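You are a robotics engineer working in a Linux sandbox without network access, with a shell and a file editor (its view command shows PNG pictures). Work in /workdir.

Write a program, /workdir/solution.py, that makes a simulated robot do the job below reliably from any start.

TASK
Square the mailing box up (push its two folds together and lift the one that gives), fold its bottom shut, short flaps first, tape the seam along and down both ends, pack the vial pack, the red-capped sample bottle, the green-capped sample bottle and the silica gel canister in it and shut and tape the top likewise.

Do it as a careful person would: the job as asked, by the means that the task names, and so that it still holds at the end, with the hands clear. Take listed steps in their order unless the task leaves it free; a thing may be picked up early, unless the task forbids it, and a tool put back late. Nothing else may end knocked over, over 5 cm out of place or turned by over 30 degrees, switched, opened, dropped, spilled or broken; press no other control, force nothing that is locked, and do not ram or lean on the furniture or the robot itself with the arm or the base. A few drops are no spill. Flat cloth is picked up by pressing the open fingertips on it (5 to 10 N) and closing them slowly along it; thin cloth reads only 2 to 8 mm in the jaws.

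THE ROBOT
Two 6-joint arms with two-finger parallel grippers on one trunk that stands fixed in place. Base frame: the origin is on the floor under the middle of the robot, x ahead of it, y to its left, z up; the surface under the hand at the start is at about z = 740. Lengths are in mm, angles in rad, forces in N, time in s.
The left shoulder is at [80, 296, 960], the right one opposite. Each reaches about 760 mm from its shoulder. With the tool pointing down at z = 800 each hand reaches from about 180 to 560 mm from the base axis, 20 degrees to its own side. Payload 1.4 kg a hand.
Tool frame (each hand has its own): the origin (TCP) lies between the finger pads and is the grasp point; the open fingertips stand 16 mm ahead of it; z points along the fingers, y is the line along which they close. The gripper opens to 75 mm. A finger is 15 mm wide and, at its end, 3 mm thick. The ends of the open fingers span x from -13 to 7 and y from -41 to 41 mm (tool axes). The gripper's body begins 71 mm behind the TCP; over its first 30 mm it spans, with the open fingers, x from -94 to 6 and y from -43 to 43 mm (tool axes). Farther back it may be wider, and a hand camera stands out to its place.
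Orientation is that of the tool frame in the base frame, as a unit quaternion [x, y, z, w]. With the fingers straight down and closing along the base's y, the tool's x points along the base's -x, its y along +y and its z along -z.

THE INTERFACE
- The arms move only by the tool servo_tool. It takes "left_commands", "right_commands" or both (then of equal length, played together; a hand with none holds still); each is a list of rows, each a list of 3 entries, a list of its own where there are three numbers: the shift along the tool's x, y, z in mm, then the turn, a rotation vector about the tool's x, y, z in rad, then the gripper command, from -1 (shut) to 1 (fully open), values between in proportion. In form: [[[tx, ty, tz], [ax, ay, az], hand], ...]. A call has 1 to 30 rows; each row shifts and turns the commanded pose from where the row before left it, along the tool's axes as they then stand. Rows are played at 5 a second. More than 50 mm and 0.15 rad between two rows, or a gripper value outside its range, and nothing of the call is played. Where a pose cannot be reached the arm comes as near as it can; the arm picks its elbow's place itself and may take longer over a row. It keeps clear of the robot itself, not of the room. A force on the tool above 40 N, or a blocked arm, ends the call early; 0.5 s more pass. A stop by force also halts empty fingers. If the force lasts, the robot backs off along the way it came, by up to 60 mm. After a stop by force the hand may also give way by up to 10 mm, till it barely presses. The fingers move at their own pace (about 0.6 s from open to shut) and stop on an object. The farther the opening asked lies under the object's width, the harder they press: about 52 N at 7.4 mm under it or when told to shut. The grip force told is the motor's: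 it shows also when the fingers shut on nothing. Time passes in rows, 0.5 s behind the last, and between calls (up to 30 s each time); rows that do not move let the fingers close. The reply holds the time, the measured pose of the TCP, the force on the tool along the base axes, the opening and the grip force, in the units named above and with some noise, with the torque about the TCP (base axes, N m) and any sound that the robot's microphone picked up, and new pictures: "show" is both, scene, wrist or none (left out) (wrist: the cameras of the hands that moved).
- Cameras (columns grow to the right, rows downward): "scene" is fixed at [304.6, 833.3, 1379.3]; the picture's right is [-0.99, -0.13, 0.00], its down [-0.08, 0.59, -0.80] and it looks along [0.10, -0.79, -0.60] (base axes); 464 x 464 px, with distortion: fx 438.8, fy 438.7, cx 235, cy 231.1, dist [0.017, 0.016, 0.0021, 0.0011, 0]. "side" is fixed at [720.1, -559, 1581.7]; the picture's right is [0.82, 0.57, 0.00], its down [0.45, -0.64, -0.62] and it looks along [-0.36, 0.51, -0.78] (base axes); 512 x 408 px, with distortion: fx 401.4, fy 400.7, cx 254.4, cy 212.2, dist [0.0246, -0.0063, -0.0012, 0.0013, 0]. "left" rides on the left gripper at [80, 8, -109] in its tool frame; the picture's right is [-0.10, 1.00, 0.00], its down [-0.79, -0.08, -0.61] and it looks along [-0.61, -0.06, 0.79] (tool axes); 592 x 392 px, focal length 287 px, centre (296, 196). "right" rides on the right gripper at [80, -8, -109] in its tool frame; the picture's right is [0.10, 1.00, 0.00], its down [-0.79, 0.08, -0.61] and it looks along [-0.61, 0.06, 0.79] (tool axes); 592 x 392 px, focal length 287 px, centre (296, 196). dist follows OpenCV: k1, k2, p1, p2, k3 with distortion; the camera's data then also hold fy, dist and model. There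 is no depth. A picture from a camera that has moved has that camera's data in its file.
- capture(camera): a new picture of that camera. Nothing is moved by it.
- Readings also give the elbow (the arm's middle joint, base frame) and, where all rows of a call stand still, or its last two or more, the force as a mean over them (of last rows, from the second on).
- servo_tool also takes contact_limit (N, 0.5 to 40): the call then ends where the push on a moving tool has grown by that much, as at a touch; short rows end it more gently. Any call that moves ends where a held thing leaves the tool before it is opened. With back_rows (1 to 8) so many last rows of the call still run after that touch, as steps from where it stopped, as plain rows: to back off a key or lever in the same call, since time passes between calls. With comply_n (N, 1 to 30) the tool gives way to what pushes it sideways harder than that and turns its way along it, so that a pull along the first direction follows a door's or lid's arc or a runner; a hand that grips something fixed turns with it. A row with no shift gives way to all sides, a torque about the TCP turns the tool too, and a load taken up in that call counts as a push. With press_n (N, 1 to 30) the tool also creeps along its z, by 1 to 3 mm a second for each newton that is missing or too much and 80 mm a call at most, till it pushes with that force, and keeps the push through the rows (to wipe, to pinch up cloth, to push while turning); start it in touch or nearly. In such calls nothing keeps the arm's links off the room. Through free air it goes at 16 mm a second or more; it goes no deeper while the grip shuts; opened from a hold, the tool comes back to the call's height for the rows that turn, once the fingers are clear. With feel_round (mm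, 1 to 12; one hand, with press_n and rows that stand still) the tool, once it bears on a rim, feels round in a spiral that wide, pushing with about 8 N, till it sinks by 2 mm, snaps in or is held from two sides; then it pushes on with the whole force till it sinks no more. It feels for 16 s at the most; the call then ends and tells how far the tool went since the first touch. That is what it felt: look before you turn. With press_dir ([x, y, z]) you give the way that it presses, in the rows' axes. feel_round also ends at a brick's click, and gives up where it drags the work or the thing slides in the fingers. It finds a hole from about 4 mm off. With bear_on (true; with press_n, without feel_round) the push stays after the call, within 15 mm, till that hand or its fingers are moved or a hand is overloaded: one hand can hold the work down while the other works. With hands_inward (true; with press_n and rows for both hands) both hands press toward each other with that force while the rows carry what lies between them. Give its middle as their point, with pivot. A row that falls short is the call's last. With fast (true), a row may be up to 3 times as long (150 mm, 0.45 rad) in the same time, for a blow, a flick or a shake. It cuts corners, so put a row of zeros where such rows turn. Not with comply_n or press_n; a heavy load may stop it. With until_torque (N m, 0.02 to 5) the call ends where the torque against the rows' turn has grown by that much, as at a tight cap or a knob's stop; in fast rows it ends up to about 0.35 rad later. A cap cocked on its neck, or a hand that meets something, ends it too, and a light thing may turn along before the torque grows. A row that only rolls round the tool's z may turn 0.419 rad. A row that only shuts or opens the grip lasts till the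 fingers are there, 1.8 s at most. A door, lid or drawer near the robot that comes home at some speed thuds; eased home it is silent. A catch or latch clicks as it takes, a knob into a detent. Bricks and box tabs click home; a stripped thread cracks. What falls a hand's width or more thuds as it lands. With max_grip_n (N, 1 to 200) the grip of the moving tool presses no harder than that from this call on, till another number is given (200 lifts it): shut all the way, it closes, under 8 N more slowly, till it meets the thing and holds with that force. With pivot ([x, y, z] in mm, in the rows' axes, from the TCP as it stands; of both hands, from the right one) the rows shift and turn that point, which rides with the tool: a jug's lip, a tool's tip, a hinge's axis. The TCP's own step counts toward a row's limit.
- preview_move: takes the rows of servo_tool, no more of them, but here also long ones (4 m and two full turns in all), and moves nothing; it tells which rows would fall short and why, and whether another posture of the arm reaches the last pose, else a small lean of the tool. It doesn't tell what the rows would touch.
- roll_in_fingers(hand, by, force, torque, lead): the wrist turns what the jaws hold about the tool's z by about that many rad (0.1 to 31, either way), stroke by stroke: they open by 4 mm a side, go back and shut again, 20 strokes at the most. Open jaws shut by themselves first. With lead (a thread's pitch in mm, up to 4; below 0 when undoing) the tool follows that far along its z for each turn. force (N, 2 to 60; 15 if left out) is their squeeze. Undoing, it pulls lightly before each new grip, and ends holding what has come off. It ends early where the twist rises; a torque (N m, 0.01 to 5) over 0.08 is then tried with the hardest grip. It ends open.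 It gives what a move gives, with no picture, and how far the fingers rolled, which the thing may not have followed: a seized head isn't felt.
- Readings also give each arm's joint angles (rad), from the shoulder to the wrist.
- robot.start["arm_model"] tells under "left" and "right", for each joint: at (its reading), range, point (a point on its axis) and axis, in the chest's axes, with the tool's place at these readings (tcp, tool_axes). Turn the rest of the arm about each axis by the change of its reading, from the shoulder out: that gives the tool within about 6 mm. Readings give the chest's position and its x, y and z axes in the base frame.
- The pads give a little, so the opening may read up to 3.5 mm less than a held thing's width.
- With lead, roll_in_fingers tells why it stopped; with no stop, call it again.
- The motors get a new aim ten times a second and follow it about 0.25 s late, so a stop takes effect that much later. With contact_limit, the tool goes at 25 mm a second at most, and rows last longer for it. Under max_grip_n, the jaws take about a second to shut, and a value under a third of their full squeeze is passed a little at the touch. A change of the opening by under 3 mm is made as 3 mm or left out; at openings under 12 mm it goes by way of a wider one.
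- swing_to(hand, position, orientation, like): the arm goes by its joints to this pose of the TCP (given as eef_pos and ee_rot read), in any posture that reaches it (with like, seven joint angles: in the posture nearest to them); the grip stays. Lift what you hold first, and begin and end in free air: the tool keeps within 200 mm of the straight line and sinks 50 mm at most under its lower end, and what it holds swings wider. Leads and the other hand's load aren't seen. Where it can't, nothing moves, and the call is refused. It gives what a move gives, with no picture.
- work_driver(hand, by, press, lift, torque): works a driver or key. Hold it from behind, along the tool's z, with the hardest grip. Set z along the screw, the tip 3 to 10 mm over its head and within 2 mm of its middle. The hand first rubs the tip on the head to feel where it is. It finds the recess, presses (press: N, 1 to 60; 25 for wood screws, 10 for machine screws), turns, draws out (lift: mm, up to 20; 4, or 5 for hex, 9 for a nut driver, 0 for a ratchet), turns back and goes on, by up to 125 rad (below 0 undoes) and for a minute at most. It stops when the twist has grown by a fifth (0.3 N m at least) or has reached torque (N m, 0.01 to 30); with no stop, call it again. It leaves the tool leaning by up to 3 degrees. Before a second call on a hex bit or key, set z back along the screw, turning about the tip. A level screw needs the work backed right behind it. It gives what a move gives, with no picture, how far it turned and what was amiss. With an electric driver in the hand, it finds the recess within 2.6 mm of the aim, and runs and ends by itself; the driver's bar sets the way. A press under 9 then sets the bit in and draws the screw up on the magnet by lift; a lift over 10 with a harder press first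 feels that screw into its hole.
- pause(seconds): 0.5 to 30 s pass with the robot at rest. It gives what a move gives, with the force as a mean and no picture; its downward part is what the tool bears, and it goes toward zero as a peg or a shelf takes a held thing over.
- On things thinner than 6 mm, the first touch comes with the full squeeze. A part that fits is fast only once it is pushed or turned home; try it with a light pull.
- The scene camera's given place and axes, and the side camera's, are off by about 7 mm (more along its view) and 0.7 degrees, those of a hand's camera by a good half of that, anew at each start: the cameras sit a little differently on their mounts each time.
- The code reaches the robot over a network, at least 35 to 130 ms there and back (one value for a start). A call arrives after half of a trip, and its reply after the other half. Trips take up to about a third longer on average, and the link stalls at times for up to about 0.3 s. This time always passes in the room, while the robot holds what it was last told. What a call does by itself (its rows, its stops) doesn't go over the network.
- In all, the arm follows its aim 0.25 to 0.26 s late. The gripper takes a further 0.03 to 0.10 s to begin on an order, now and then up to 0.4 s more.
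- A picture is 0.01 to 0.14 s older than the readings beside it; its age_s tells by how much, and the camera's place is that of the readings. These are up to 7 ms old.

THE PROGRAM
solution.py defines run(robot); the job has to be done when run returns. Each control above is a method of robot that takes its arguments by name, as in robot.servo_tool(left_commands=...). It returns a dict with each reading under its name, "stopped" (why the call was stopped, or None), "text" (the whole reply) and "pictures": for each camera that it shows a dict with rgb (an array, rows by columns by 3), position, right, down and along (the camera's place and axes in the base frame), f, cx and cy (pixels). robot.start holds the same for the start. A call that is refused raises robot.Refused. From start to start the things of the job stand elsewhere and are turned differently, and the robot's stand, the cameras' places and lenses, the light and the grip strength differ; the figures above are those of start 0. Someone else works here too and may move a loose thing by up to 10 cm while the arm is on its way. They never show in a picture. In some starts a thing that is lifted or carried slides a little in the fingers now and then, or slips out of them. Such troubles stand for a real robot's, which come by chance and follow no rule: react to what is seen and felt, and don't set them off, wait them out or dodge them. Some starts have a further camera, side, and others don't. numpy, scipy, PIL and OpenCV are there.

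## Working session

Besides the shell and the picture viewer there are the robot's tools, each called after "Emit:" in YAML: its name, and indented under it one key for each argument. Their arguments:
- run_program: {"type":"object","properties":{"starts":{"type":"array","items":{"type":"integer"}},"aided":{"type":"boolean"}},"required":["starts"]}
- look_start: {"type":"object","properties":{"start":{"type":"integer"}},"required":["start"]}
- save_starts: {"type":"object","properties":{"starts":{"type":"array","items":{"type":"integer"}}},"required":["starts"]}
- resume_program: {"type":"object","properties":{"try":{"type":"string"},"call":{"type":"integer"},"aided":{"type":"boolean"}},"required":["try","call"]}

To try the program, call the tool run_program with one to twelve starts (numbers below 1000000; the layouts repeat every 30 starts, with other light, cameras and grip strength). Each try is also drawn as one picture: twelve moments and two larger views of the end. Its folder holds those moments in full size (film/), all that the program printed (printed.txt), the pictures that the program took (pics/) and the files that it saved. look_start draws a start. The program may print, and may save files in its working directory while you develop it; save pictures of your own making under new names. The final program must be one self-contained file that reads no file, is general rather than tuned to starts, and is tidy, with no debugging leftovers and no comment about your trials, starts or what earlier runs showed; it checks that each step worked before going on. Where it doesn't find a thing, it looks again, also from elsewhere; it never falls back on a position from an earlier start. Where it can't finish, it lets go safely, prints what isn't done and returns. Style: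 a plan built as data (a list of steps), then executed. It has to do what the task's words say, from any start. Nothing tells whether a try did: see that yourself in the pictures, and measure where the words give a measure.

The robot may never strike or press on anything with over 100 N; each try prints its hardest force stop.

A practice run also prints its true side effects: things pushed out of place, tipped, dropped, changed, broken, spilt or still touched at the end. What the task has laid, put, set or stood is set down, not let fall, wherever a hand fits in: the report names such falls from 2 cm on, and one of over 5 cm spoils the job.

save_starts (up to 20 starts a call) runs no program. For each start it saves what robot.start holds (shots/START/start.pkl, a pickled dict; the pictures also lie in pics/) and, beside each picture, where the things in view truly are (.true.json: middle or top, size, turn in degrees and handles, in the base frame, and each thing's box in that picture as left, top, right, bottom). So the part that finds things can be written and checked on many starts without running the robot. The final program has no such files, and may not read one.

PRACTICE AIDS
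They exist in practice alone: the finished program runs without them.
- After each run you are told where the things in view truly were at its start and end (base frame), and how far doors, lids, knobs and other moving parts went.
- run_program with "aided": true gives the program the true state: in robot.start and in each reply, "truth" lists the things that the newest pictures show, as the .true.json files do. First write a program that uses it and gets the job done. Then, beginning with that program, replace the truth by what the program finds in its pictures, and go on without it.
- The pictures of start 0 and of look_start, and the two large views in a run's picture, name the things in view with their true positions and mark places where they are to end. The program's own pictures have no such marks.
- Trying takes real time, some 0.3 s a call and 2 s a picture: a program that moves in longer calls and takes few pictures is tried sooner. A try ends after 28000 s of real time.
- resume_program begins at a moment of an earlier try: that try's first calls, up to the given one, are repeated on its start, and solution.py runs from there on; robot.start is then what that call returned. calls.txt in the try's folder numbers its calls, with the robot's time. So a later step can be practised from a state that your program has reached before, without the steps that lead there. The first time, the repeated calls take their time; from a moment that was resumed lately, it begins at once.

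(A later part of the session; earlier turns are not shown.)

```bash
cd /workdir; cat src/g_arrange.py; cat src/f_job.py
```

```text
# ---------------------------------------------------------------- picking up and setting down

FLAT_PLACE, FLAT_ANGLE = vec(425, -80, TABLE), -90
GUN_REST = pose(vec(480, -420, TABLE), turn(Z, 70))
GUN_BALLS = np.vstack([beads(vec(-180, -24, 29), vec(100, -50, 29), 25, 10), beads(10 * Z, 10 * Z, 62, 1)])
LEAST_ROOM = -7
SHELF = vec(160, 440, 840)
Lean = namedtuple("Lean", "pitch roll")
Lean.__doc__ = "Pitch leans the fingers along their faces; roll leans them sideways, so that a flat-sided thing tilts with them."
UPRIGHT = Lean(0, 0)
GENTLE, HARD = {"max_grip_n": 18}, {"max_grip_n": 200}


def obstacles(job, kind):
    """Balls that cover the other things."""
    shapes = {VIALS.name: beads(vec(-20, 0, 16), vec(20, 0, 16), 28, 3), CANISTER.name: beads(20 * Z, 20 * Z, 28, 1), GUN.name: GUN_BALLS}
    placed = [(place, shapes.get(name, beads(20 * Z, 52 * Z, 20, 2))) for name, place in job.others(kind).items()]
    return np.vstack([np.c_[carry(place, balls[:, :3]), balls[:, 3]] for place, balls in placed])


def beyond_walls(box, points):
    """How far the points lie outside the upright box's walls; below zero inside them."""
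    beyond = np.abs(carry(inverse(box.frame), points)[..., :2]) - vec(LONG, SHORT) / 2
    return np.minimum(beyond.max(-1), 0) + np.linalg.norm(np.maximum(beyond, 0), axis=-1)


def clearance(a, b):
    return (np.linalg.norm(a[:, None, :3] - b[None, :, :3], axis=2) - a[:, None, 3] - b[None, :, 3]).min()


def roominess(job, hand, kind):
    """A measure of the hand's room in a pose: to its joints' ends, the robot, the table, the box and the other things."""
    rig, others, rim = job.rig, obstacles(job, kind), job.box.corners()[..., 2].max()

    def room(tool):
        balls = rig.arms[hand].balls(tool, kind.width + 24)
        column = np.hypot(*(balls[-34:, :2] - rig.arms[hand].base[:2]).T) - balls[-34:, 3] - 85
        bulky = balls[balls[:, 3] > 20]
        shelf = np.linalg.norm(np.maximum(np.abs(bulky[:, :3]) - SHELF, 0), axis=1) - bulky[:, 3]
        walls = np.hypot(beyond_walls(job.box, balls[:, :3]), np.maximum(balls[:, 2] - rim, 0)) - balls[:, 3]
        return min(3 * rig.slack(hand, Goal(tool), 11), clearance(balls, others) + 4, column.min(), shelf.min(),
                   walls.min() + 4 if upright(job.box) else np.inf, (bulky[:, 2] - bulky[:, 3]).min() - TABLE, 25)

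    return room


def grasp_pose(job, hand, kind, place, lean=UPRIGHT):
    """The pose in which the hand holds the thing at that place with most room, and how much room that is."""
    point, room = place[:3, 3] + kind.held_at * Z, roominess(job, hand, kind)
    outward = azimuth(point - job.rig.arms[hand].base)
    angles = azimuth(place[:3, 0]) + vec(0, 180) if kind.period else outward + np.arange(-100, 101, 10)
    tools = [pose(point, turn(Z, angle) @ turn(Y, -lean.pitch) @ turn(X, lean.roll) @ DOWN) for angle in angles]
    return max(((tool, room(tool) - abs(wrap(azimuth(-tool[:3, 0]) - outward)) / 50) for tool in tools), key=lambda found: found[1])


def above(job, hand, tool, height, grip=None):
    return Goal(job.rig.within_reach(hand, shifted(tool, height * Z)), grip)


def check_hold(job, hand, kind):
    if abs(job.rig.width(hand) - kind.width) > 9:
        job.astray[kind.name] = job.rig.point(hand)
        raise Trouble(f"the fingers do not hold the {kind.name}")


def release(job, hand, room):
    job.rig.set_grip(hand, opening(job.rig.width(hand) + room))
    job.loads.pop(hand, None)


def vantage(hold):
    """A hold on a thing, moved over the thing's origin if that would else lie behind the camera's field."""
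    toward = -level(hold[:3, 3])
    return shifted(hold, toward * (toward @ hold[:3, 0] > 0))


def hover(job, hand, kind, grasp):
    """Brings the open fingers to just above the thing, watching it on the way down. Returns the pose for the grasp."""
    rig, grip = job.rig, opening(kind.width + 30)
    for _ in range(5):
        place = job.things[kind.name]
        hold = inverse(place) @ grasp(place)
        sight = vantage(hold) if kind is GUN else hold
        rig.travel(**{hand: above(job, hand, place @ sight, 215 if upright(job.box) and kind is not GUN else 170, OPEN)})
        for height in kind.looks:
            rig.settle(6, **{hand: above(job, hand, place @ sight, height, OPEN if height > 50 else grip)})
            expected, (fit, place) = place, refine(kind, [rig.view(hand)], place, np.arange(-15, 16, 5))
            tell(f"look {height} {fit:.2f} {gap_between(expected, place)[[0, 1, 5]]}")
            if fit < 0.4 or norm(place[:3, 3] - expected[:3, 3]) > 17:
                break
        else:
            job.things[kind.name] = place
            rig.settle(**{hand: above(job, hand, place @ hold, 36, grip)})
            return place @ hold
        rig.move(**{hand: above(job, hand, expected @ sight, 130, OPEN)})
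        job.things[kind.name] = find(job, kind, [rig.view(hand)], expected[:3, 3])
    raise Trouble(f"the {kind.name} does not stay where it was seen")


def take(job, hand, kind, grasp, squeeze):
    """Shuts the fingers on the thing. `grasp` tells the tool's pose for the thing's place."""
    rig, tool = job.rig, hover(job, hand, kind, grasp)
    rig.move_on(hand, above(job, hand, tool, 36).tool, tool, 10)
    rig.set_grip(hand, SHUT, **squeeze)
    check_hold(job, hand, kind)
    job.loads[hand] = (kind, tool)
    return tool


def lift(job, hand, tool):
    """Raises what the hand holds, and clear of the box if it was inside."""
    inside = upright(job.box) and beyond_walls(job.box, tool[:3, 3]) < 0
    job.rig.move(pace=15, **{hand: [above(job, hand, tool, up) for up in ((30, 110, 170, 215) if inside else (30, 110))]})


def pick(job, hand, kind, lean=UPRIGHT):
    """Lifts the thing. Returns how far above its foot it is held."""
    def grasp(place):
        tool, room = grasp_pose(job, hand, kind, place, lean)
        if room < LEAST_ROOM:
            raise Trouble(f"there is no room to take the {kind.name}")
        return tool

    tool = take(job, hand, kind, grasp, GENTLE)
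    height = job.rig.point(hand)[2] - job.things[kind.name][2, 3]
    lift(job, hand, tool)
    return height


def set_down(job, hand, kind, tool):
    rig = job.rig
    rig.travel(pace=30, **{hand: above(job, hand, tool, max(115, rig.point(hand)[2] - tool[2, 3]))})
    rig.move(pace=20, **{hand: above(job, hand, tool, 110)})
    rig.move(pace=15, **{hand: Goal(shifted(tool, 15 * Z))})
    rig.settle(**{hand: Goal(shifted(tool, -1 * Z))})
    release(job, hand, 22)
    rig.move(pace=20, **{hand: [above(job, hand, tool, 40), above(job, hand, tool, 150)]})


def best_lean(job, hand, kind, place):
    """The least lean with which the hand has room to take the thing there, or None."""
    leans = [Lean(pitch, roll) for pitch in range(0, 49, 12) for roll in (range(-30, 31, 10) if kind.period else [0])]
    rooms = {lean: grasp_pose(job, hand, kind, place, lean)[1] for lean in leans}
    lean = max(leans, key=lambda lean: min(rooms[lean], 2) - lean.pitch / 30 - abs(lean.roll) / 15)
    return lean if rooms[lean] > LEAST_ROOM + 2 else None


# ---------------------------------------------------------------- making room

def flat_outline(centre, angle, margin):
    """The chart's cells that the flat box covers there."""
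    return (np.abs((Chart.XY - centre[:2]) @ turn(Z, angle)[:2, :2]) < vec(205, 137) + margin).all(-1)


def next_flat_place(centre, angle):
    """Where the next push takes the flat box: it comes away from the back of the table before it turns far."""
    shift, swing = FLAT_PLACE - centre, wrap(FLAT_ANGLE - angle)
    if abs(swing) > 35 and shift[0] < -30:
        swing = 0
    return centre + shift * min(1, 130 / (norm(shift) + 1e-6)), angle + np.clip(swing, -36, 36)


def work_area(job):
    """The cells that the box, the hands and the gun will sweep, widened by a thing's size."""
    x, y = np.moveaxis(Chart.XY, 2, 0)
    area = (y < np.where((x > 310) & (x < 560), 320, 275)) & ((y > -350) | (x > 365))
    centre, angle = flat_place(job.box)
    for _ in range(8 if job.box.shear < 45 else 0):
        after, turned = next_flat_place(centre, angle)
        for part in (0, 0.33, 0.67):
            area |= flat_outline(centre + (after - centre) * part, angle + (turned - angle) * part, 50)
        centre, angle = after, turned
    return area


def parking_place(job, hand, kind, lean):
    """A place on bare table, outside the work area, where the hand can set the thing down and take it again."""
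    edge = cv2.distanceTransform(job.table.astype(np.uint8), cv2.DIST_L2, 3) * Chart.CELL
    apart = np.min([Chart.distance(ball) - ball[3] for ball in obstacles(job, kind)], 0)
    out = Chart.distance(job.rig.arms[hand].base)
    score = np.minimum(edge, 55) * 2 + np.minimum(apart, 95) - np.abs(out - 340) / 8 - Chart.distance(job.things[kind.name][:3, 3]) / 20
    score[work_area(job) | (edge < (50 if kind.period else 27)) | (apart < 45) | (out < 205) | (out > 470)] = -np.inf
    score[Chart.XY[..., 1] * SIDE[hand] < 0] = -np.inf
    while score.max() > -np.inf:
        point = level(Chart.XY[np.unravel_index(score.argmax(), score.shape)], TABLE)
        place = pose(point, turn(Z, azimuth(point - job.rig.arms[hand].base)))
        if min(grasp_pose(job, hand, kind, place, angle)[1] for angle in (UPRIGHT, lean)) > 1:
            return place
        score[Chart.distance(point) < 18] = -np.inf
    return None


def park(job, kind):
    """Sets a thing aside, where it can be taken upright later. Returns whether there was a way to."""
    place = job.things[kind.name]
    for hand in nearest_hands(place):
        lean = best_lean(job, hand, kind, place)
        target = lean and parking_place(job, hand, kind, lean._replace(roll=0))
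        if target is not None:
            height = pick(job, hand, kind, lean)
            tool = grasp_pose(job, hand, kind, target, lean._replace(roll=0))[0]
            set_down(job, hand, kind, shifted(tool, (height - kind.held_at) * Z))
            job.things[kind.name] = target
            return True
    return False


def set_aside(job, kind):
    """Parks a thing, and before it as many of its neighbours as stand in the hand's way."""
    neighbours = [other for other in ITEMS if other is not kind and job.things[other.name][2, 3] == TABLE]
    neighbours.sort(key=lambda other: norm(job.things[other.name][:3, 3] - job.things[kind.name][:3, 3]))
    while not park(job, kind):
        if not neighbours:
            raise Trouble(f"there is no way to set the {kind.name} aside")
        park(job, neighbours.pop(0))


def make_room(job, kind):
    place = job.things[kind.name]
    in_the_way = work_area(job)[Chart.distance(place[:3, 3]) < (30 if kind.period else 5)].any()
    if in_the_way or grasp_pose(job, nearest_hands(place)[0], kind, place)[1] < 0:
        set_aside(job, kind)


# ---------------------------------------------------------------- things that have fallen

BOTTLE_FOOT = pose(vec(-64, 0, 19), axes(X, -Z))


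def ways_to_hold(job, hand, kind, place):
    """Holds on a fallen bottle's body, in its own axes, that lean toward its foot or its cap; with the room that each has."""
    room = roominess(job, hand, kind)
    holds = [pose(vec(-34, 0, kind.held_at), turn(Y, lean) @ turn(Z, way) @ DOWN) for lean in range(-45, 66, 5) for way in (0, 180)]
    return [(hold, room(place @ hold)) for hold in holds if room(place @ hold) > LEAST_ROOM + 2]


def way_up(job, hand, kind, place, targets):
    """The roomiest way to stand a fallen bottle on one of the targets: (room, hold, the bottle's new frame), or None."""
    room, ways = roominess(job, hand, kind), []
    for hold, first in ways_to_hold(job, hand, kind, place):
        frames = [pose(target[:3, 3], turn(Z, angle)) @ inverse(BOTTLE_FOOT) for target in targets for angle in range(0, 360, 15)]
        ways += [(min(first, room(frame @ hold)), hold, frame) for frame in frames if hold[0, 2] < -0.3]
    return max((way for way in ways if way[0] > LEAST_ROOM + 2), key=lambda way: way[0], default=None)


def way_round(job, hand, kind, place, target):
    """Like way_up, but to lay the bottle on the target, crosswise to the arm, from where it can be stood up."""
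    room = roominess(job, hand, kind)
    frames = [target @ pose(NONE, turn(Z, angle)) @ pose(34 * X) for angle in (-110, -90, -70, 70, 90, 110)]
    ways = [(min(first, room(frame @ hold)), hold, frame) for hold, first in ways_to_hold(job, hand, kind, place) for frame in frames]
    return max((way for way in ways if way[0] > LEAST_ROOM + 2), key=lambda way: way[0], default=None)


def raise_bottle(job, kind):
    """Stands a fallen bottle up, or lays it so that this can be done. Returns where it is then."""
    place = job.things[kind.name]
    for hand in nearest_hands(place):
        target = parking_place(job, hand, replace(kind, held_at=40), UPRIGHT)
        way = target is not None and (way_up(job, hand, kind, place, [target]) or way_round(job, hand, kind, place, target))
        if way:
            _, hold, frame = way
            tell(f"way {way[0]:.0f} {hold[:3, 2].round(2)} {frame[:3, 3]} {frame[2, 0]:.0f}")
            tool = take(job, hand, kind, lambda place: place @ hold, GENTLE)
            lift(job, hand, tool)
            set_down(job, hand, kind, frame @ hold)
            return frame[:3, 3]
    raise Trouble(f"there is no way to stand the {kind.name} up")


def retrieve(job, kind):
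    """Finds a thing that has left the fingers, on the table or in the open box, and rights it if it has fallen over."""
    forms = (kind, *FALLEN.get(kind.name, ()))
    for _ in range(4):
        near, place = job.astray[kind.name], None
        if kind is not GUN and upright(job.box) and beyond_walls(job.box, near) < 60:
            form, place = look_inside(job, nearest_hands(pose(near))[0], forms)
        if place is None:
            form, place = examine(job, forms, near)
        if job.box.shear < 45 and flat_outline(*flat_place(job.box), 0)[Chart.distance(place[:3, 3]) < 5].any():
            place = shifted(place, 3 * CARD * Z)
        job.things[kind.name] = place
        tell(f"examined {form.height} {place[:3, 3]}")
        if form is kind:
            del job.astray[kind.name]
            return
        if kind is GUN:
            job.astray[kind.name] = turn_gun_over(job) if form is OVERTURNED else tip_gun_over(job)
        else:
            job.astray[kind.name] = raise_bottle(job, form)
    raise Trouble(f"the {kind.name} will not come right way up")


# ---------------------------------------------------------------- sliding the box

def prodding(job, hand, point, press=0.0, drag=NONE):
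    """Shut fingertips at the point, leaning outward as far as the arm needs."""
    out = level(point - job.rig.arms[hand].base)
    lean = np.interp(norm(out), (350, 480, 620), (10, 22, 48))
    return touching(point, axes(unit(out) * sin(lean) - Z * cos(lean), -out), TIP, SHUT, drag - press * Z)


def slide(job, centre, after, swing, offsets, press):
    """Pushes the box over the table with a fingertip of each hand on its top."""
    rig = job.rig

    def points(part):
        return {hand: centre + (after - centre) * part + turn(Z, swing * part) @ offsets[hand] for hand in HANDS}

    def goals(part, force, up=0, pull=0.0, extra=None):
        ahead = points(part + 0.01)
        return {hand: prodding(job, hand, point + up * Z + (extra[hand] if extra else 0), force, pull * unit(ahead[hand] - point + 1e-9))
                for hand, point in points(part).items()}

    def path(*stages):
        return {hand: [stage[hand] for stage in stages] for hand in HANDS}

    rig.travel(**goals(0, 0, 60))
    rig.move(pace=10, hold=1, **path(goals(0, 0, 6), goals(0, press)))
    starts = {hand: rig.point(hand, TIP) - point for hand, point in points(0).items()}
    rig.move(pace=9, hold=1, **path(*[goals(part, press, pull=0.35 * press) for part in np.linspace(0, 1, 5)]))
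    extra = {hand: NONE for hand in HANDS}
    for _ in range(3):
        lags = {hand: level(point + starts[hand] - rig.point(hand, TIP)) for hand, point in points(1).items()}
        if max(map(norm, lags.values())) < 3:
            break
        extra = {hand: extra[hand] + np.clip(lags[hand], -15, 15) for hand in HANDS}
        rig.move(pace=6, hold=1, **goals(1, press, pull=0.35 * press, extra=extra))
    rig.move(pace=12, **path(goals(1, press), goals(1, 0), goals(1, 0, 50)))


def place_flat_box(job):
    for _ in range(7):
        overlook(job, *HANDS)
        look(job, looseness(30, 10))
        centre, angle = flat_place(job.box)
        if norm(centre - FLAT_PLACE) < 16 and abs(wrap(angle - FLAT_ANGLE)) < 5:
            return
        after, turned = next_flat_place(centre, angle)
        nearer = np.clip(vec(400, 0, TABLE) - centre, -35, 35)
        offsets = {hand: nearer + 10 * Z + turn(Z, (angle - turned) / 2) @ mirrored(hand, 0, 85, 0) for hand in HANDS}
        slide(job, centre, after, turned - angle, offsets, 6)
        job.box = flat_box(after, turned)
    raise Trouble("the flat box will not slide into place")


# ---------------------------------------------------------------- the job's state, and looking

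VIEWPOINTS = [(270, 220, 1000, 90), (510, 220, 1000, 120), (450, 160, 1060, -90), (270, 400, 1060, -90), (270, 160, 1000, -60)]
TIP = vec(0, 0, 16)


class Job:
    """What is known so far.

    `shapes` are other states that the box may be in during the present step; `astray` tells where things left the fingers;
    `mirror` lays the berths in the box out so that the canister's lies where its hand has room.
    """

    def __init__(self, robot):
        self.rig = Rig(robot)
        self.box = self.table = self.gun_home = self.gun_in_hand = None
        self.things, self.loads, self.astray, self.packed = {}, {}, {}, set()
        self.shapes, self.attempt, self.mirror = [], 0, 0
        self.trim, self.lane, self.strip_to_check = np.zeros(4), 0.0, False

    def others(self, kind):
        """The places of all other things."""
        return {name: place for name, place in self.things.items() if name != kind.name}


def mirrored(hand, x, y, z):
    """A place given for the left hand, or its mirror image for the right."""
    return vec(x, y * SIDE[hand], z)


def nearest_hands(place):
    return sorted(HANDS, key=lambda hand: -place[1, 3] * SIDE[hand])


def overlook(job, *hands):
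    """Takes the hands up and back to where their cameras see the box."""
    target = vec(430, 0, TABLE) if job.box is None else level(job.box.middle, job.box.corners()[..., 2].mean())
    job.rig.travel(**{hand: gazing(hand, mirrored(hand, 200, 290, 1170), target)._replace(grip=OPEN) for hand in hands})


def sure(fit, loose):
    limits = np.r_[2.2, 2.2, 4, 2, 2, 0.9, 3, np.full(8, np.inf)]
    return fit.share > max(0.66, 0.84 - 0.04 * len(fit.counts)) and fit.counts[:, 0].sum() > 60 and (fit.doubt < np.maximum(limits, 0.05 * loose)).all()


def search(job, views, loose):
    """Fits the box as it is expected; failing that, in the other shapes that it may have and in places round about."""
    eyes = job.rig.eyes
    fit = eyes.fit(views, job.box, loose)
    if fit.share < 0.8:
        starts = [job.box.changed(np.r_[far * heading(way), 0, 0, 20 * (-1) ** (way // 45) * (far < 60), np.zeros(9)])
                  for far in (45, 95) for way in range(0, 360, 45)]
        rough = max((eyes.fit(views, start, loose * 1.5, (30, 20, 12, 6)) for start in [*job.shapes, *starts]), key=lambda f: f.share)
        other = eyes.fit(views, rough.box, loose, (10, 6, 4, 3))
        if other.share > fit.share + 0.03:
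            return other
    return fit


def look(job, loose, free=HANDS):
    """Finds the box again, with one camera after another until that is sure; the free hands may move for it.

    A picture that does not fit at all is left out where two others agree.
    """
    rig, views = job.rig, []
    for moved in ((), free):
        if moved:
            overlook(job, *moved)
        worth = {}
        for name in moved or (*HANDS, *rig.fixed):
            outlook = rig.outlook(name)
            worth[name] = len(outlook.rim(job.box.corners())[0]) * (norm(outlook.frame[:3, 3] - job.box.middle) > 230)
        for name in sorted((name for name in worth if worth[name] > 30), key=worth.get, reverse=True):
            views.append(rig.view(name))
            fit = search(job, views, loose)
            agreeing = [view for view, (found, visible) in zip(views, fit.counts) if found >= 0.2 * visible]
            used = agreeing if len(agreeing) > 1 else views
            if len(used) < len(views):
                fit = search(job, used, loose)
            if sure(fit, loose):
                job.box = fit.box
                return used
    raise Trouble("the box is not where it should be")


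def inspect(job, loose):
    """Finds the box again. Returns pictures of it from both hands, and any others that this took."""
    views = look(job, loose)
    return views + [job.rig.view(hand) for hand in HANDS if hand not in [view.name for view in views]]


def survey(job):
    """Finds the flat box, and learns the arms' and cameras' errors from pictures of it. Then finds the other things."""
    rig = job.rig
    overlook(job, *HANDS)
    views = [rig.view(name) for name in (*rig.fixed, *HANDS)]
    box = rig.eyes.fit(views, spot_flat_box(views), looseness(25, 6), (40, 24, 16, 10, 6, 4)).box
    box = right_way_round(views, box)
    target = np.clip(flat_place(box)[0], vec(380, -90, 0), vec(500, 90, TABLE))
    for x, y, z, roll in VIEWPOINTS:
        rig.travel(**{hand: gazing(hand, mirrored(hand, x, y, z), target, roll * SIDE[hand]) for hand in HANDS})
        rig.pause(0.5)
        views += [rig.view(hand) for hand in HANDS]
    rig.travel(**{hand: gazing(hand, mirrored(hand, 260, 400, 1130), mirrored(hand, 420, 440, TABLE)) for hand in HANDS})
    rig.pause(0.5)
    views += [rig.view(hand) for hand in HANDS]
    fit = rig.eyes.fit(views, box, looseness(25, 6), (40, 24, 16, 10, 6, 4, 3, 3))
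    if fit.share < 0.88 - 0.03 * job.attempt:
        raise Trouble("the pictures of the flat box do not agree")
    rig.eyes.learn(fit)
    job.box, job.table, job.things = fit.box, bare_table(views), {}
    for kind in (*ITEMS, GUN):
        job.things[kind.name] = find(job, kind, views)


def vacant(job, kind, near=None, radius=140):
    """The cells of the table on which the thing may be. The gun is long enough to lie out over its edge."""
    overhang = 16 if kind.name == GUN.name else 0
    cells = cv2.dilate(hull(job.table).astype(np.uint8), np.ones((3, 3)), iterations=overhang) > 0
    for place in job.others(kind).values():
        cells &= Chart.distance(place[:3, 3]) > 35
    return cells if near is None else cells & (Chart.distance(near) < radius)


def sweep(job, near):
    """Yields pictures of one part of the table after another."""
    for hand in sorted(HANDS, key=lambda hand: 0 if near is None else -near[1] * SIDE[hand]):
        for x, y in ((400, 330), (540, 150), (300, 130), (520, 480)):
            job.rig.travel(**{hand: gazing(hand, mirrored(hand, 170 + 0.3 * x, 130 + 0.6 * y, 1170), mirrored(hand, x, y, TABLE))})
            yield job.rig.view(hand)


def find(job, kind, views, near=None):
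    """Where a thing stands: by these views, or else by new ones from other places."""
    place, more = spot(kind, views, vacant(job, kind, near))[1], sweep(job, near)
    while place is None:
        view = next(more, None)
        if view is None:
            raise Trouble(f"the {kind.name} is not in sight")
        place = spot(kind, [view], vacant(job, kind))[1]
    return place


def examine(job, forms, near):
    """Looks from three sides for a thing that has fallen. Returns the form that fits best, and its place."""
    rig, more = job.rig, sweep(job, near)
    while True:
        hand, views = nearest_hands(pose(near))[0], []
        out = level(near - rig.arms[hand].base)
        for side in (-28, 0, 28):
            eye = level(rig.arms[hand].base, 1120) + heading(azimuth(out) + side) * np.interp(norm(out), (260, 620), (175, 320))
            rig.travel(**{hand: gazing(hand, eye, level(near, TABLE))._replace(grip=OPEN)})
            views.append(rig.view(hand))
        form, place = best_form(forms, views, vacant(job, forms[0], near, 240))
        if place is not None:
            return form, place
        while place is None:
            view = next(more, None)
            if view is None:
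                raise Trouble(f"the {form.name} is not in sight")
            place = best_form(forms, [view], vacant(job, forms[0]))[1]
        near = place[:3, 3]
```

```bash
cd /workdir; for s in 186 195 196; do echo == $s; cat runs/097_start$s/printed.txt; ls runs/097_start$s/pics | tr '\n' ' '; ls runs/097_start$s; done; cat tmp/pm.py; tail -60 runs/097_start186/calls.txt | cut -c1-200
```

```text
== 186
pack the silica gel canister: the silica gel canister is not to be seen in the box
pack the silica gel canister: the silica gel canister is not in sight
pack the silica gel canister: there is no way to set the silica gel canister aside
pack the silica gel canister: there is no way to set the silica gel canister aside
pack the silica gel canister: there is no way to set the silica gel canister aside
pack the silica gel canister: there is no way to set the silica gel canister aside
pack the silica gel canister: there is no way to set the silica gel canister aside
Not done: pack the silica gel canister; top: fold the short flaps; top: fold the far long flap; top: fold the near long flap; top: tape the seam; put the tape gun back
000_left.json 000_left.png 000_right.json 000_right.png 000_scene.json 000_scene.png 000_side.json 000_side.png 002_scene.json 002_scene.png 003_side.json 003_side.png 004_left.json 004_left.png 005_right.json 005_right.png 009_left.json 009_left.png 010_right.json 010_right.png 013_left.json 013_left.png 014_right.json 014_right.png 018_left.json 018_left.png 019_right.json 019_right.png 023_left.json 023_left.png 024_right.json 024_right.png 028_left.json 028_left.png 029_right.json 029_right.png 032_left.json 032_left.png 033_right.json 033_right.png 037_right.json 037_right.png 039_right.json 039_right.png 058_side.json 058_side.png 059_scene.json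 059_scene.png 060_right.json 060_right.png 069_side.json 069_side.png 070_right.json 070_right.png 074_right.json 074_right.png 090_right.json 090_right.png 113_side.json 113_side.png 114_right.json 114_right.png 127_side.json 127_side.png 128_left.json 128_left.png 148_side.json 148_side.png 149_left.json 149_left.png 150_right.json 150_right.png 158_side.json 158_side.png 159_right.json 159_right.png 168_side.json 168_side.png 169_left.json 169_left.png 177_side.json 177_side.png 178_scene.json 178_scene.png 186_side.json 186_side.png 187_left.json 187_left.png 190_right.json 190_right.png 196_right.json 196_right.png 207_right.json 207_right.png 209_left.json 209_left.png 255_right.json 255_right.png 266_side.json 266_side.png 267_left.json 267_left.png 268_right.json 268_right.png 278_side.json 278_side.png 279_right.json 279_right.png 288_side.json 288_side.png 289_left.json 289_left.png 300_side.json 300_side.png 301_left.json 301_left.png 312_side.json 312_side.png 313_right.json 313_right.png 316_left.json 316_left.png 318_left.json 318_left.png 342_left.json 342_left.png 344_side.json 344_side.png 345_left.json 345_left.png 348_right.json 348_right.png 350_right.json 350_right.png 372_right.json 372_right.png 374_side.json 374_side.png 375_left.json 375_left.png 378_left.json 378_left.png 380_left.json 380_left.png 382_left.json 382_left.png 384_left.json 384_left.png 387_left.json 387_left.png 389_left.json 389_left.png 391_left.json 391_left.png 393_right.json 393_right.png 395_right.json 395_right.png 397_right.json 397_right.png 400_left.json 400_left.png 402_left.json 402_left.png 427_left.json 427_left.png 429_side.json 429_side.png 430_right.json 430_right.png 433_left.json 433_left.png 435_left.json 435_left.png 459_left.json 459_left.png 461_left.json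 461_left.png 463_left.json 463_left.png 471_side.json 471_side.png 472_left.json 472_left.png 474_right.json 474_right.png 476_right.json 476_right.png 478_right.json 478_right.png 480_right.json 480_right.png 482_right.json 482_right.png 484_right.json 484_right.png 486_right.json 486_right.png 488_right.json 488_right.png 490_right.json 490_right.png 492_right.json 492_right.png 494_left.json 494_left.png 496_left.json 496_left.png 499_right.json 499_right.png 501_right.json 501_right.png 503_right.json 503_right.png 505_left.json 505_left.png 507_left.json 507_left.png 514_side.json 514_side.png 515_left.json 515_left.png 517_right.json 517_right.png 519_right.json 519_right.png 521_right.json 521_right.png 529_side.json 529_side.png 530_right.json 530_right.png 537_side.json 537_side.png 538_left.json 538_left.png 545_side.json 545_side.png 546_right.json 546_right.png 553_side.json 553_side.png 554_left.json 554_left.png calls.txt
film
film.png
pics
printed.txt
solution.py
== 195
pack the green-capped sample bottle: a move was cut short (stopped in row 8 (left hand): the held thing left the tool; the commanded pose is now the measured one)
pack the green-capped sample bottle: a move was cut short (stopped in row 7 (left hand): the held thing left the tool; the commanded pose is now the measured one)
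pack the green-capped sample bottle: the green-capped sample bottle is not to be seen in the box
pack the green-capped sample bottle: there is no way to set the green-capped sample bottle aside
pack the green-capped sample bottle: there is no way to set the green-capped sample bottle aside
pack the green-capped sample bottle: there is no way to set the green-capped sample bottle aside
pack the green-capped sample bottle: there is no way to set the green-capped sample bottle aside
Not done: pack the green-capped sample bottle; pack the silica gel canister; top: fold the short flaps; top: fold the far long flap; top: fold the near long flap; top: tape the seam; put the tape gun back
000_left.json 000_left.png 000_right.json 000_right.png 000_scene.json 000_scene.png 000_side.json 000_side.png 002_scene.json 002_scene.png 003_side.json 003_side.png 004_left.json 004_left.png 005_right.json 005_right.png 009_left.json 009_left.png 010_right.json 010_right.png 013_left.json 013_left.png 014_right.json 014_right.png 018_left.json 018_left.png 019_right.json 019_right.png 023_left.json 023_left.png 024_right.json 024_right.png 028_left.json 028_left.png 029_right.json 029_right.png 032_left.json 032_left.png 033_right.json 033_right.png 037_left.json 037_left.png 039_left.json 039_left.png 059_right.json 059_right.png 061_right.json 061_right.png 079_left.json 079_left.png 082_left.json 082_left.png 100_left.json 100_left.png 102_left.json 102_left.png 120_side.json 120_side.png 121_right.json 121_right.png 129_side.json 129_side.png 131_right.json 131_right.png 134_right.json 134_right.png 151_right.json 151_right.png 173_side.json 173_side.png 174_right.json 174_right.png 185_side.json 185_side.png 186_left.json 186_left.png 206_left.json 206_left.png 207_right.json 207_right.png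 213_right.json 213_right.png 222_left.json 222_left.png 229_side.json 229_side.png 230_right.json 230_right.png 238_left.json 238_left.png 242_right.json 242_right.png 247_right.json 247_right.png 258_right.json 258_right.png 260_left.json 260_left.png 304_right.json 304_right.png 315_left.json 315_left.png 316_right.json 316_right.png 326_right.json 326_right.png 338_side.json 338_side.png 339_left.json 339_left.png 349_side.json 349_side.png 350_left.json 350_left.png 354_left.json 354_left.png 358_left.json 358_left.png 381_left.json 381_left.png 383_side.json 383_side.png 384_left.json 384_left.png 387_right.json 387_right.png 389_right.json 389_right.png 410_right.json 410_right.png 412_side.json 412_side.png 413_left.json 413_left.png 416_left.json 416_left.png 418_left.json 418_left.png 433_left.json 433_left.png 435_left.json 435_left.png 437_left.json 437_left.png 439_left.json 439_left.png 454_left.json 454_left.png 456_left.json 456_left.png 458_left.json 458_left.png 460_left.json 460_left.png 475_left.json 475_left.png 477_left.json 477_left.png 479_left.json 479_left.png 493_left.json 493_left.png 495_left.json 495_left.png 497_left.json 497_left.png 500_left.json 500_left.png 502_left.json 502_left.png 524_left.json 524_left.png 526_left.json 526_left.png 528_left.json 528_left.png 535_left.json 535_left.png 537_right.json 537_right.png 540_left.json 540_left.png 542_left.json 542_left.png 563_side.json 563_side.png 564_left.json 564_left.png 567_left.json 567_left.png 569_left.json 569_left.png 589_side.json 589_side.png 590_left.json 590_left.png 593_left.json 593_left.png 595_left.json 595_left.png 614_side.json 614_side.png 615_left.json 615_left.png 619_left.json 619_left.png 621_left.json 621_left.png calls.txt
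film
film.png
pics
printed.txt
solution.py
== 196
square the box up: the fold did not give
square the box up: a move was cut short (stopped in row 1 (right hand): the arm was blocked (hand on something outside); the commanded pose is now the measured one)
square the box up: a move was cut short (stopped in row 1 (right hand): the arm was blocked (hand on something outside); the commanded pose is now the measured one)
square the box up: a move was cut short (stopped in row 1 (right hand): the arm was blocked (hand on something outside); the commanded pose is now the measured one)
square the box up: a finger has slipped over its fold
square the box up: a finger has slipped over its fold
square the box up: a finger has slipped over its fold
Not done: square the box up; stand it bottom up; bottom: fold the short flaps; bottom: fold the far long flap; bottom: fold the near long flap; bottom: tape the seam; tip it onto its side; stand it on its bottom; pack the vial pack; pack the red-capped sample bottle; pack the green-capped sample bottle; pack the silica gel canister; top: fold the short flaps; top: fold the far long flap; top: fold the near long flap; top: tape the seam; put the tape gun back
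000_left.json 000_left.png 000_right.json 000_right.png 000_scene.json 000_scene.png 000_side.json 000_side.png 002_scene.json 002_scene.png 003_side.json 003_side.png 004_left.json 004_left.png 005_right.json 005_right.png 009_left.json 009_left.png 010_right.json 010_right.png 013_left.json 013_left.png 014_right.json 014_right.png 018_left.json 018_left.png 019_right.json 019_right.png 023_left.json 023_left.png 024_right.json 024_right.png 028_left.json 028_left.png 029_right.json 029_right.png 032_left.json 032_left.png 033_right.json 033_right.png 037_left.json 037_left.png 040_left.json 040_left.png 058_right.json 058_right.png 060_right.json 060_right.png 082_left.json 082_left.png 084_left.json 084_left.png 102_scene.json 102_scene.png 103_left.json 103_left.png 111_scene.json 111_scene.png 112_right.json 112_right.png 115_right.json 115_right.png 132_right.json 132_right.png 152_scene.json 152_scene.png 153_right.json 153_right.png 155_scene.json 155_scene.png 156_right.json 156_right.png 165_scene.json 165_scene.png 166_right.json 166_right.png 185_scene.json 185_scene.png 186_right.json 186_right.png 188_scene.json 188_scene.png 189_right.json 189_right.png 208_scene.json 208_scene.png 209_right.json 209_right.png 211_scene.json 211_scene.png 212_right.json 212_right.png 230_scene.json 230_scene.png 231_right.json 231_right.png 233_scene.json 233_scene.png 234_right.json 234_right.png 241_scene.json 241_scene.png 242_right.json 242_right.png 259_scene.json 259_scene.png 260_right.json 260_right.png 262_scene.json 262_scene.png 263_left.json 263_left.png 272_scene.json 272_scene.png 273_right.json 273_right.png 282_scene.json 282_scene.png 283_right.json 283_right.png 292_scene.json 292_scene.png 293_right.json 293_right.png 307_scene.json 307_scene.png 308_right.json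 308_right.png 310_left.json 310_left.png 320_scene.json 320_scene.png 321_left.json 321_left.png 330_scene.json 330_scene.png 331_right.json 331_right.png 340_scene.json 340_scene.png 341_right.json 341_right.png calls.txt
film
film.png
pics
printed.txt
solution.py
import sys,cv2,numpy as np,glob
d=glob.glob('/workdir/runs/%03d_start%s'%(int(sys.argv[1].split(':')[0]),sys.argv[1].split(':')[1]))[0]
cols=int(sys.argv[2]); ims=[]
for n in sys.argv[3:]:
    f=glob.glob(f'{d}/pics/{int(n):03d}_*.png')[0]; i=cv2.imread(f); 
    if i.shape[0]>392: i=cv2.resize(i,None,fx=392/i.shape[0],fy=392/i.shape[0])
    cv2.putText(i,f.split('/')[-1][:-4],(5,18),0,.6,(0,255,255),2); ims.append(i)
W=np.zeros((392*((len(ims)+cols-1)//cols),592*cols,3),np.uint8)
for k,i in enumerate(ims): W[k//cols*392:k//cols*392+i.shape[0],k%cols*592:k%cols*592+i.shape[1]]=i
s=min(1,1500/W.shape[1]); cv2.imwrite('/workdir/tmp/m.png',cv2.resize(W,None,fx=s,fy=s,interpolation=cv2.INTER_AREA))
451 832.8 s servo_tool
452 832.9 s capture
453 836.0 s servo_tool
454 836.0 s capture
455 838.2 s servo_tool
456 838.2 s capture
457 841.5 s servo_tool
458 841.6 s capture
459 843.4 s pause
460 844.6 s servo_tool
461 846.7 s servo_tool
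462 847.9 s servo_tool
463 849.9 s servo_tool
464 852.9 s servo_tool
465 853.1 s capture
466 853.5 s capture
467 858.2 s servo_tool
468 858.2 s capture
469 860.3 s servo_tool
470 860.4 s capture
471 862.4 s servo_tool
472 862.5 s capture
473 865.0 s pause
474 866.2 s servo_tool
475 868.3 s servo_tool
476 869.5 s servo_tool
477 871.7 s servo_tool
478 876.0 s servo_tool
479 876.2 s capture
480 876.5 s capture
481 879.4 s pause
482 880.5 s servo_tool
483 882.7 s servo_tool
484 883.9 s servo_tool
485 886.0 s servo_tool
486 887.9 s servo_tool
487 888.1 s capture
488 888.5 s capture
489 891.2 s pause
490 892.4 s servo_tool
491 894.5 s servo_tool
492 895.7 s servo_tool
493 897.9 s servo_tool
494 899.7 s servo_tool
495 899.9 s capture
496 900.3 s capture
497 903.1 s pause
498 904.3 s servo_tool
499 906.5 s servo_tool
500 907.7 s servo_tool
501 909.8 s servo_tool
502 911.6 s servo_tool
503 911.8 s capture
504 912.1 s capture
505 915.1 s pause
506 916.2 s servo_tool
507 918.4 s servo_tool
508 919.6 s servo_tool
509 921.7 s servo_tool
510 923.5 s servo_tool
```

```bash
cd /workdir; python3 tmp/pm.py 97:186 3 342 344 348 350 372 374 378 380 382 384 387 389 391 393 402; cp tmp/m.png tmp/m1.png; python3 tmp/pm.py 97:186 3 427 429 433 435 459 461 463 471 472; cp tmp/m.png tmp/m2.png; python3 tmp/pm.py 97:196 3 111 112 132 152 153 155 165 166 185 188 208 211 230 241 259; cp tmp/m.png tmp/m3.png; head -5 runs/097_start186/calls.txt; wc -l runs/097_start186/calls.txt
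```

```text
1 2.5 s servo_tool
2 2.5 s capture
3 2.8 s capture
4 3.0 s capture
5 3.2 s capture
510 runs/097_start186/calls.txt
```

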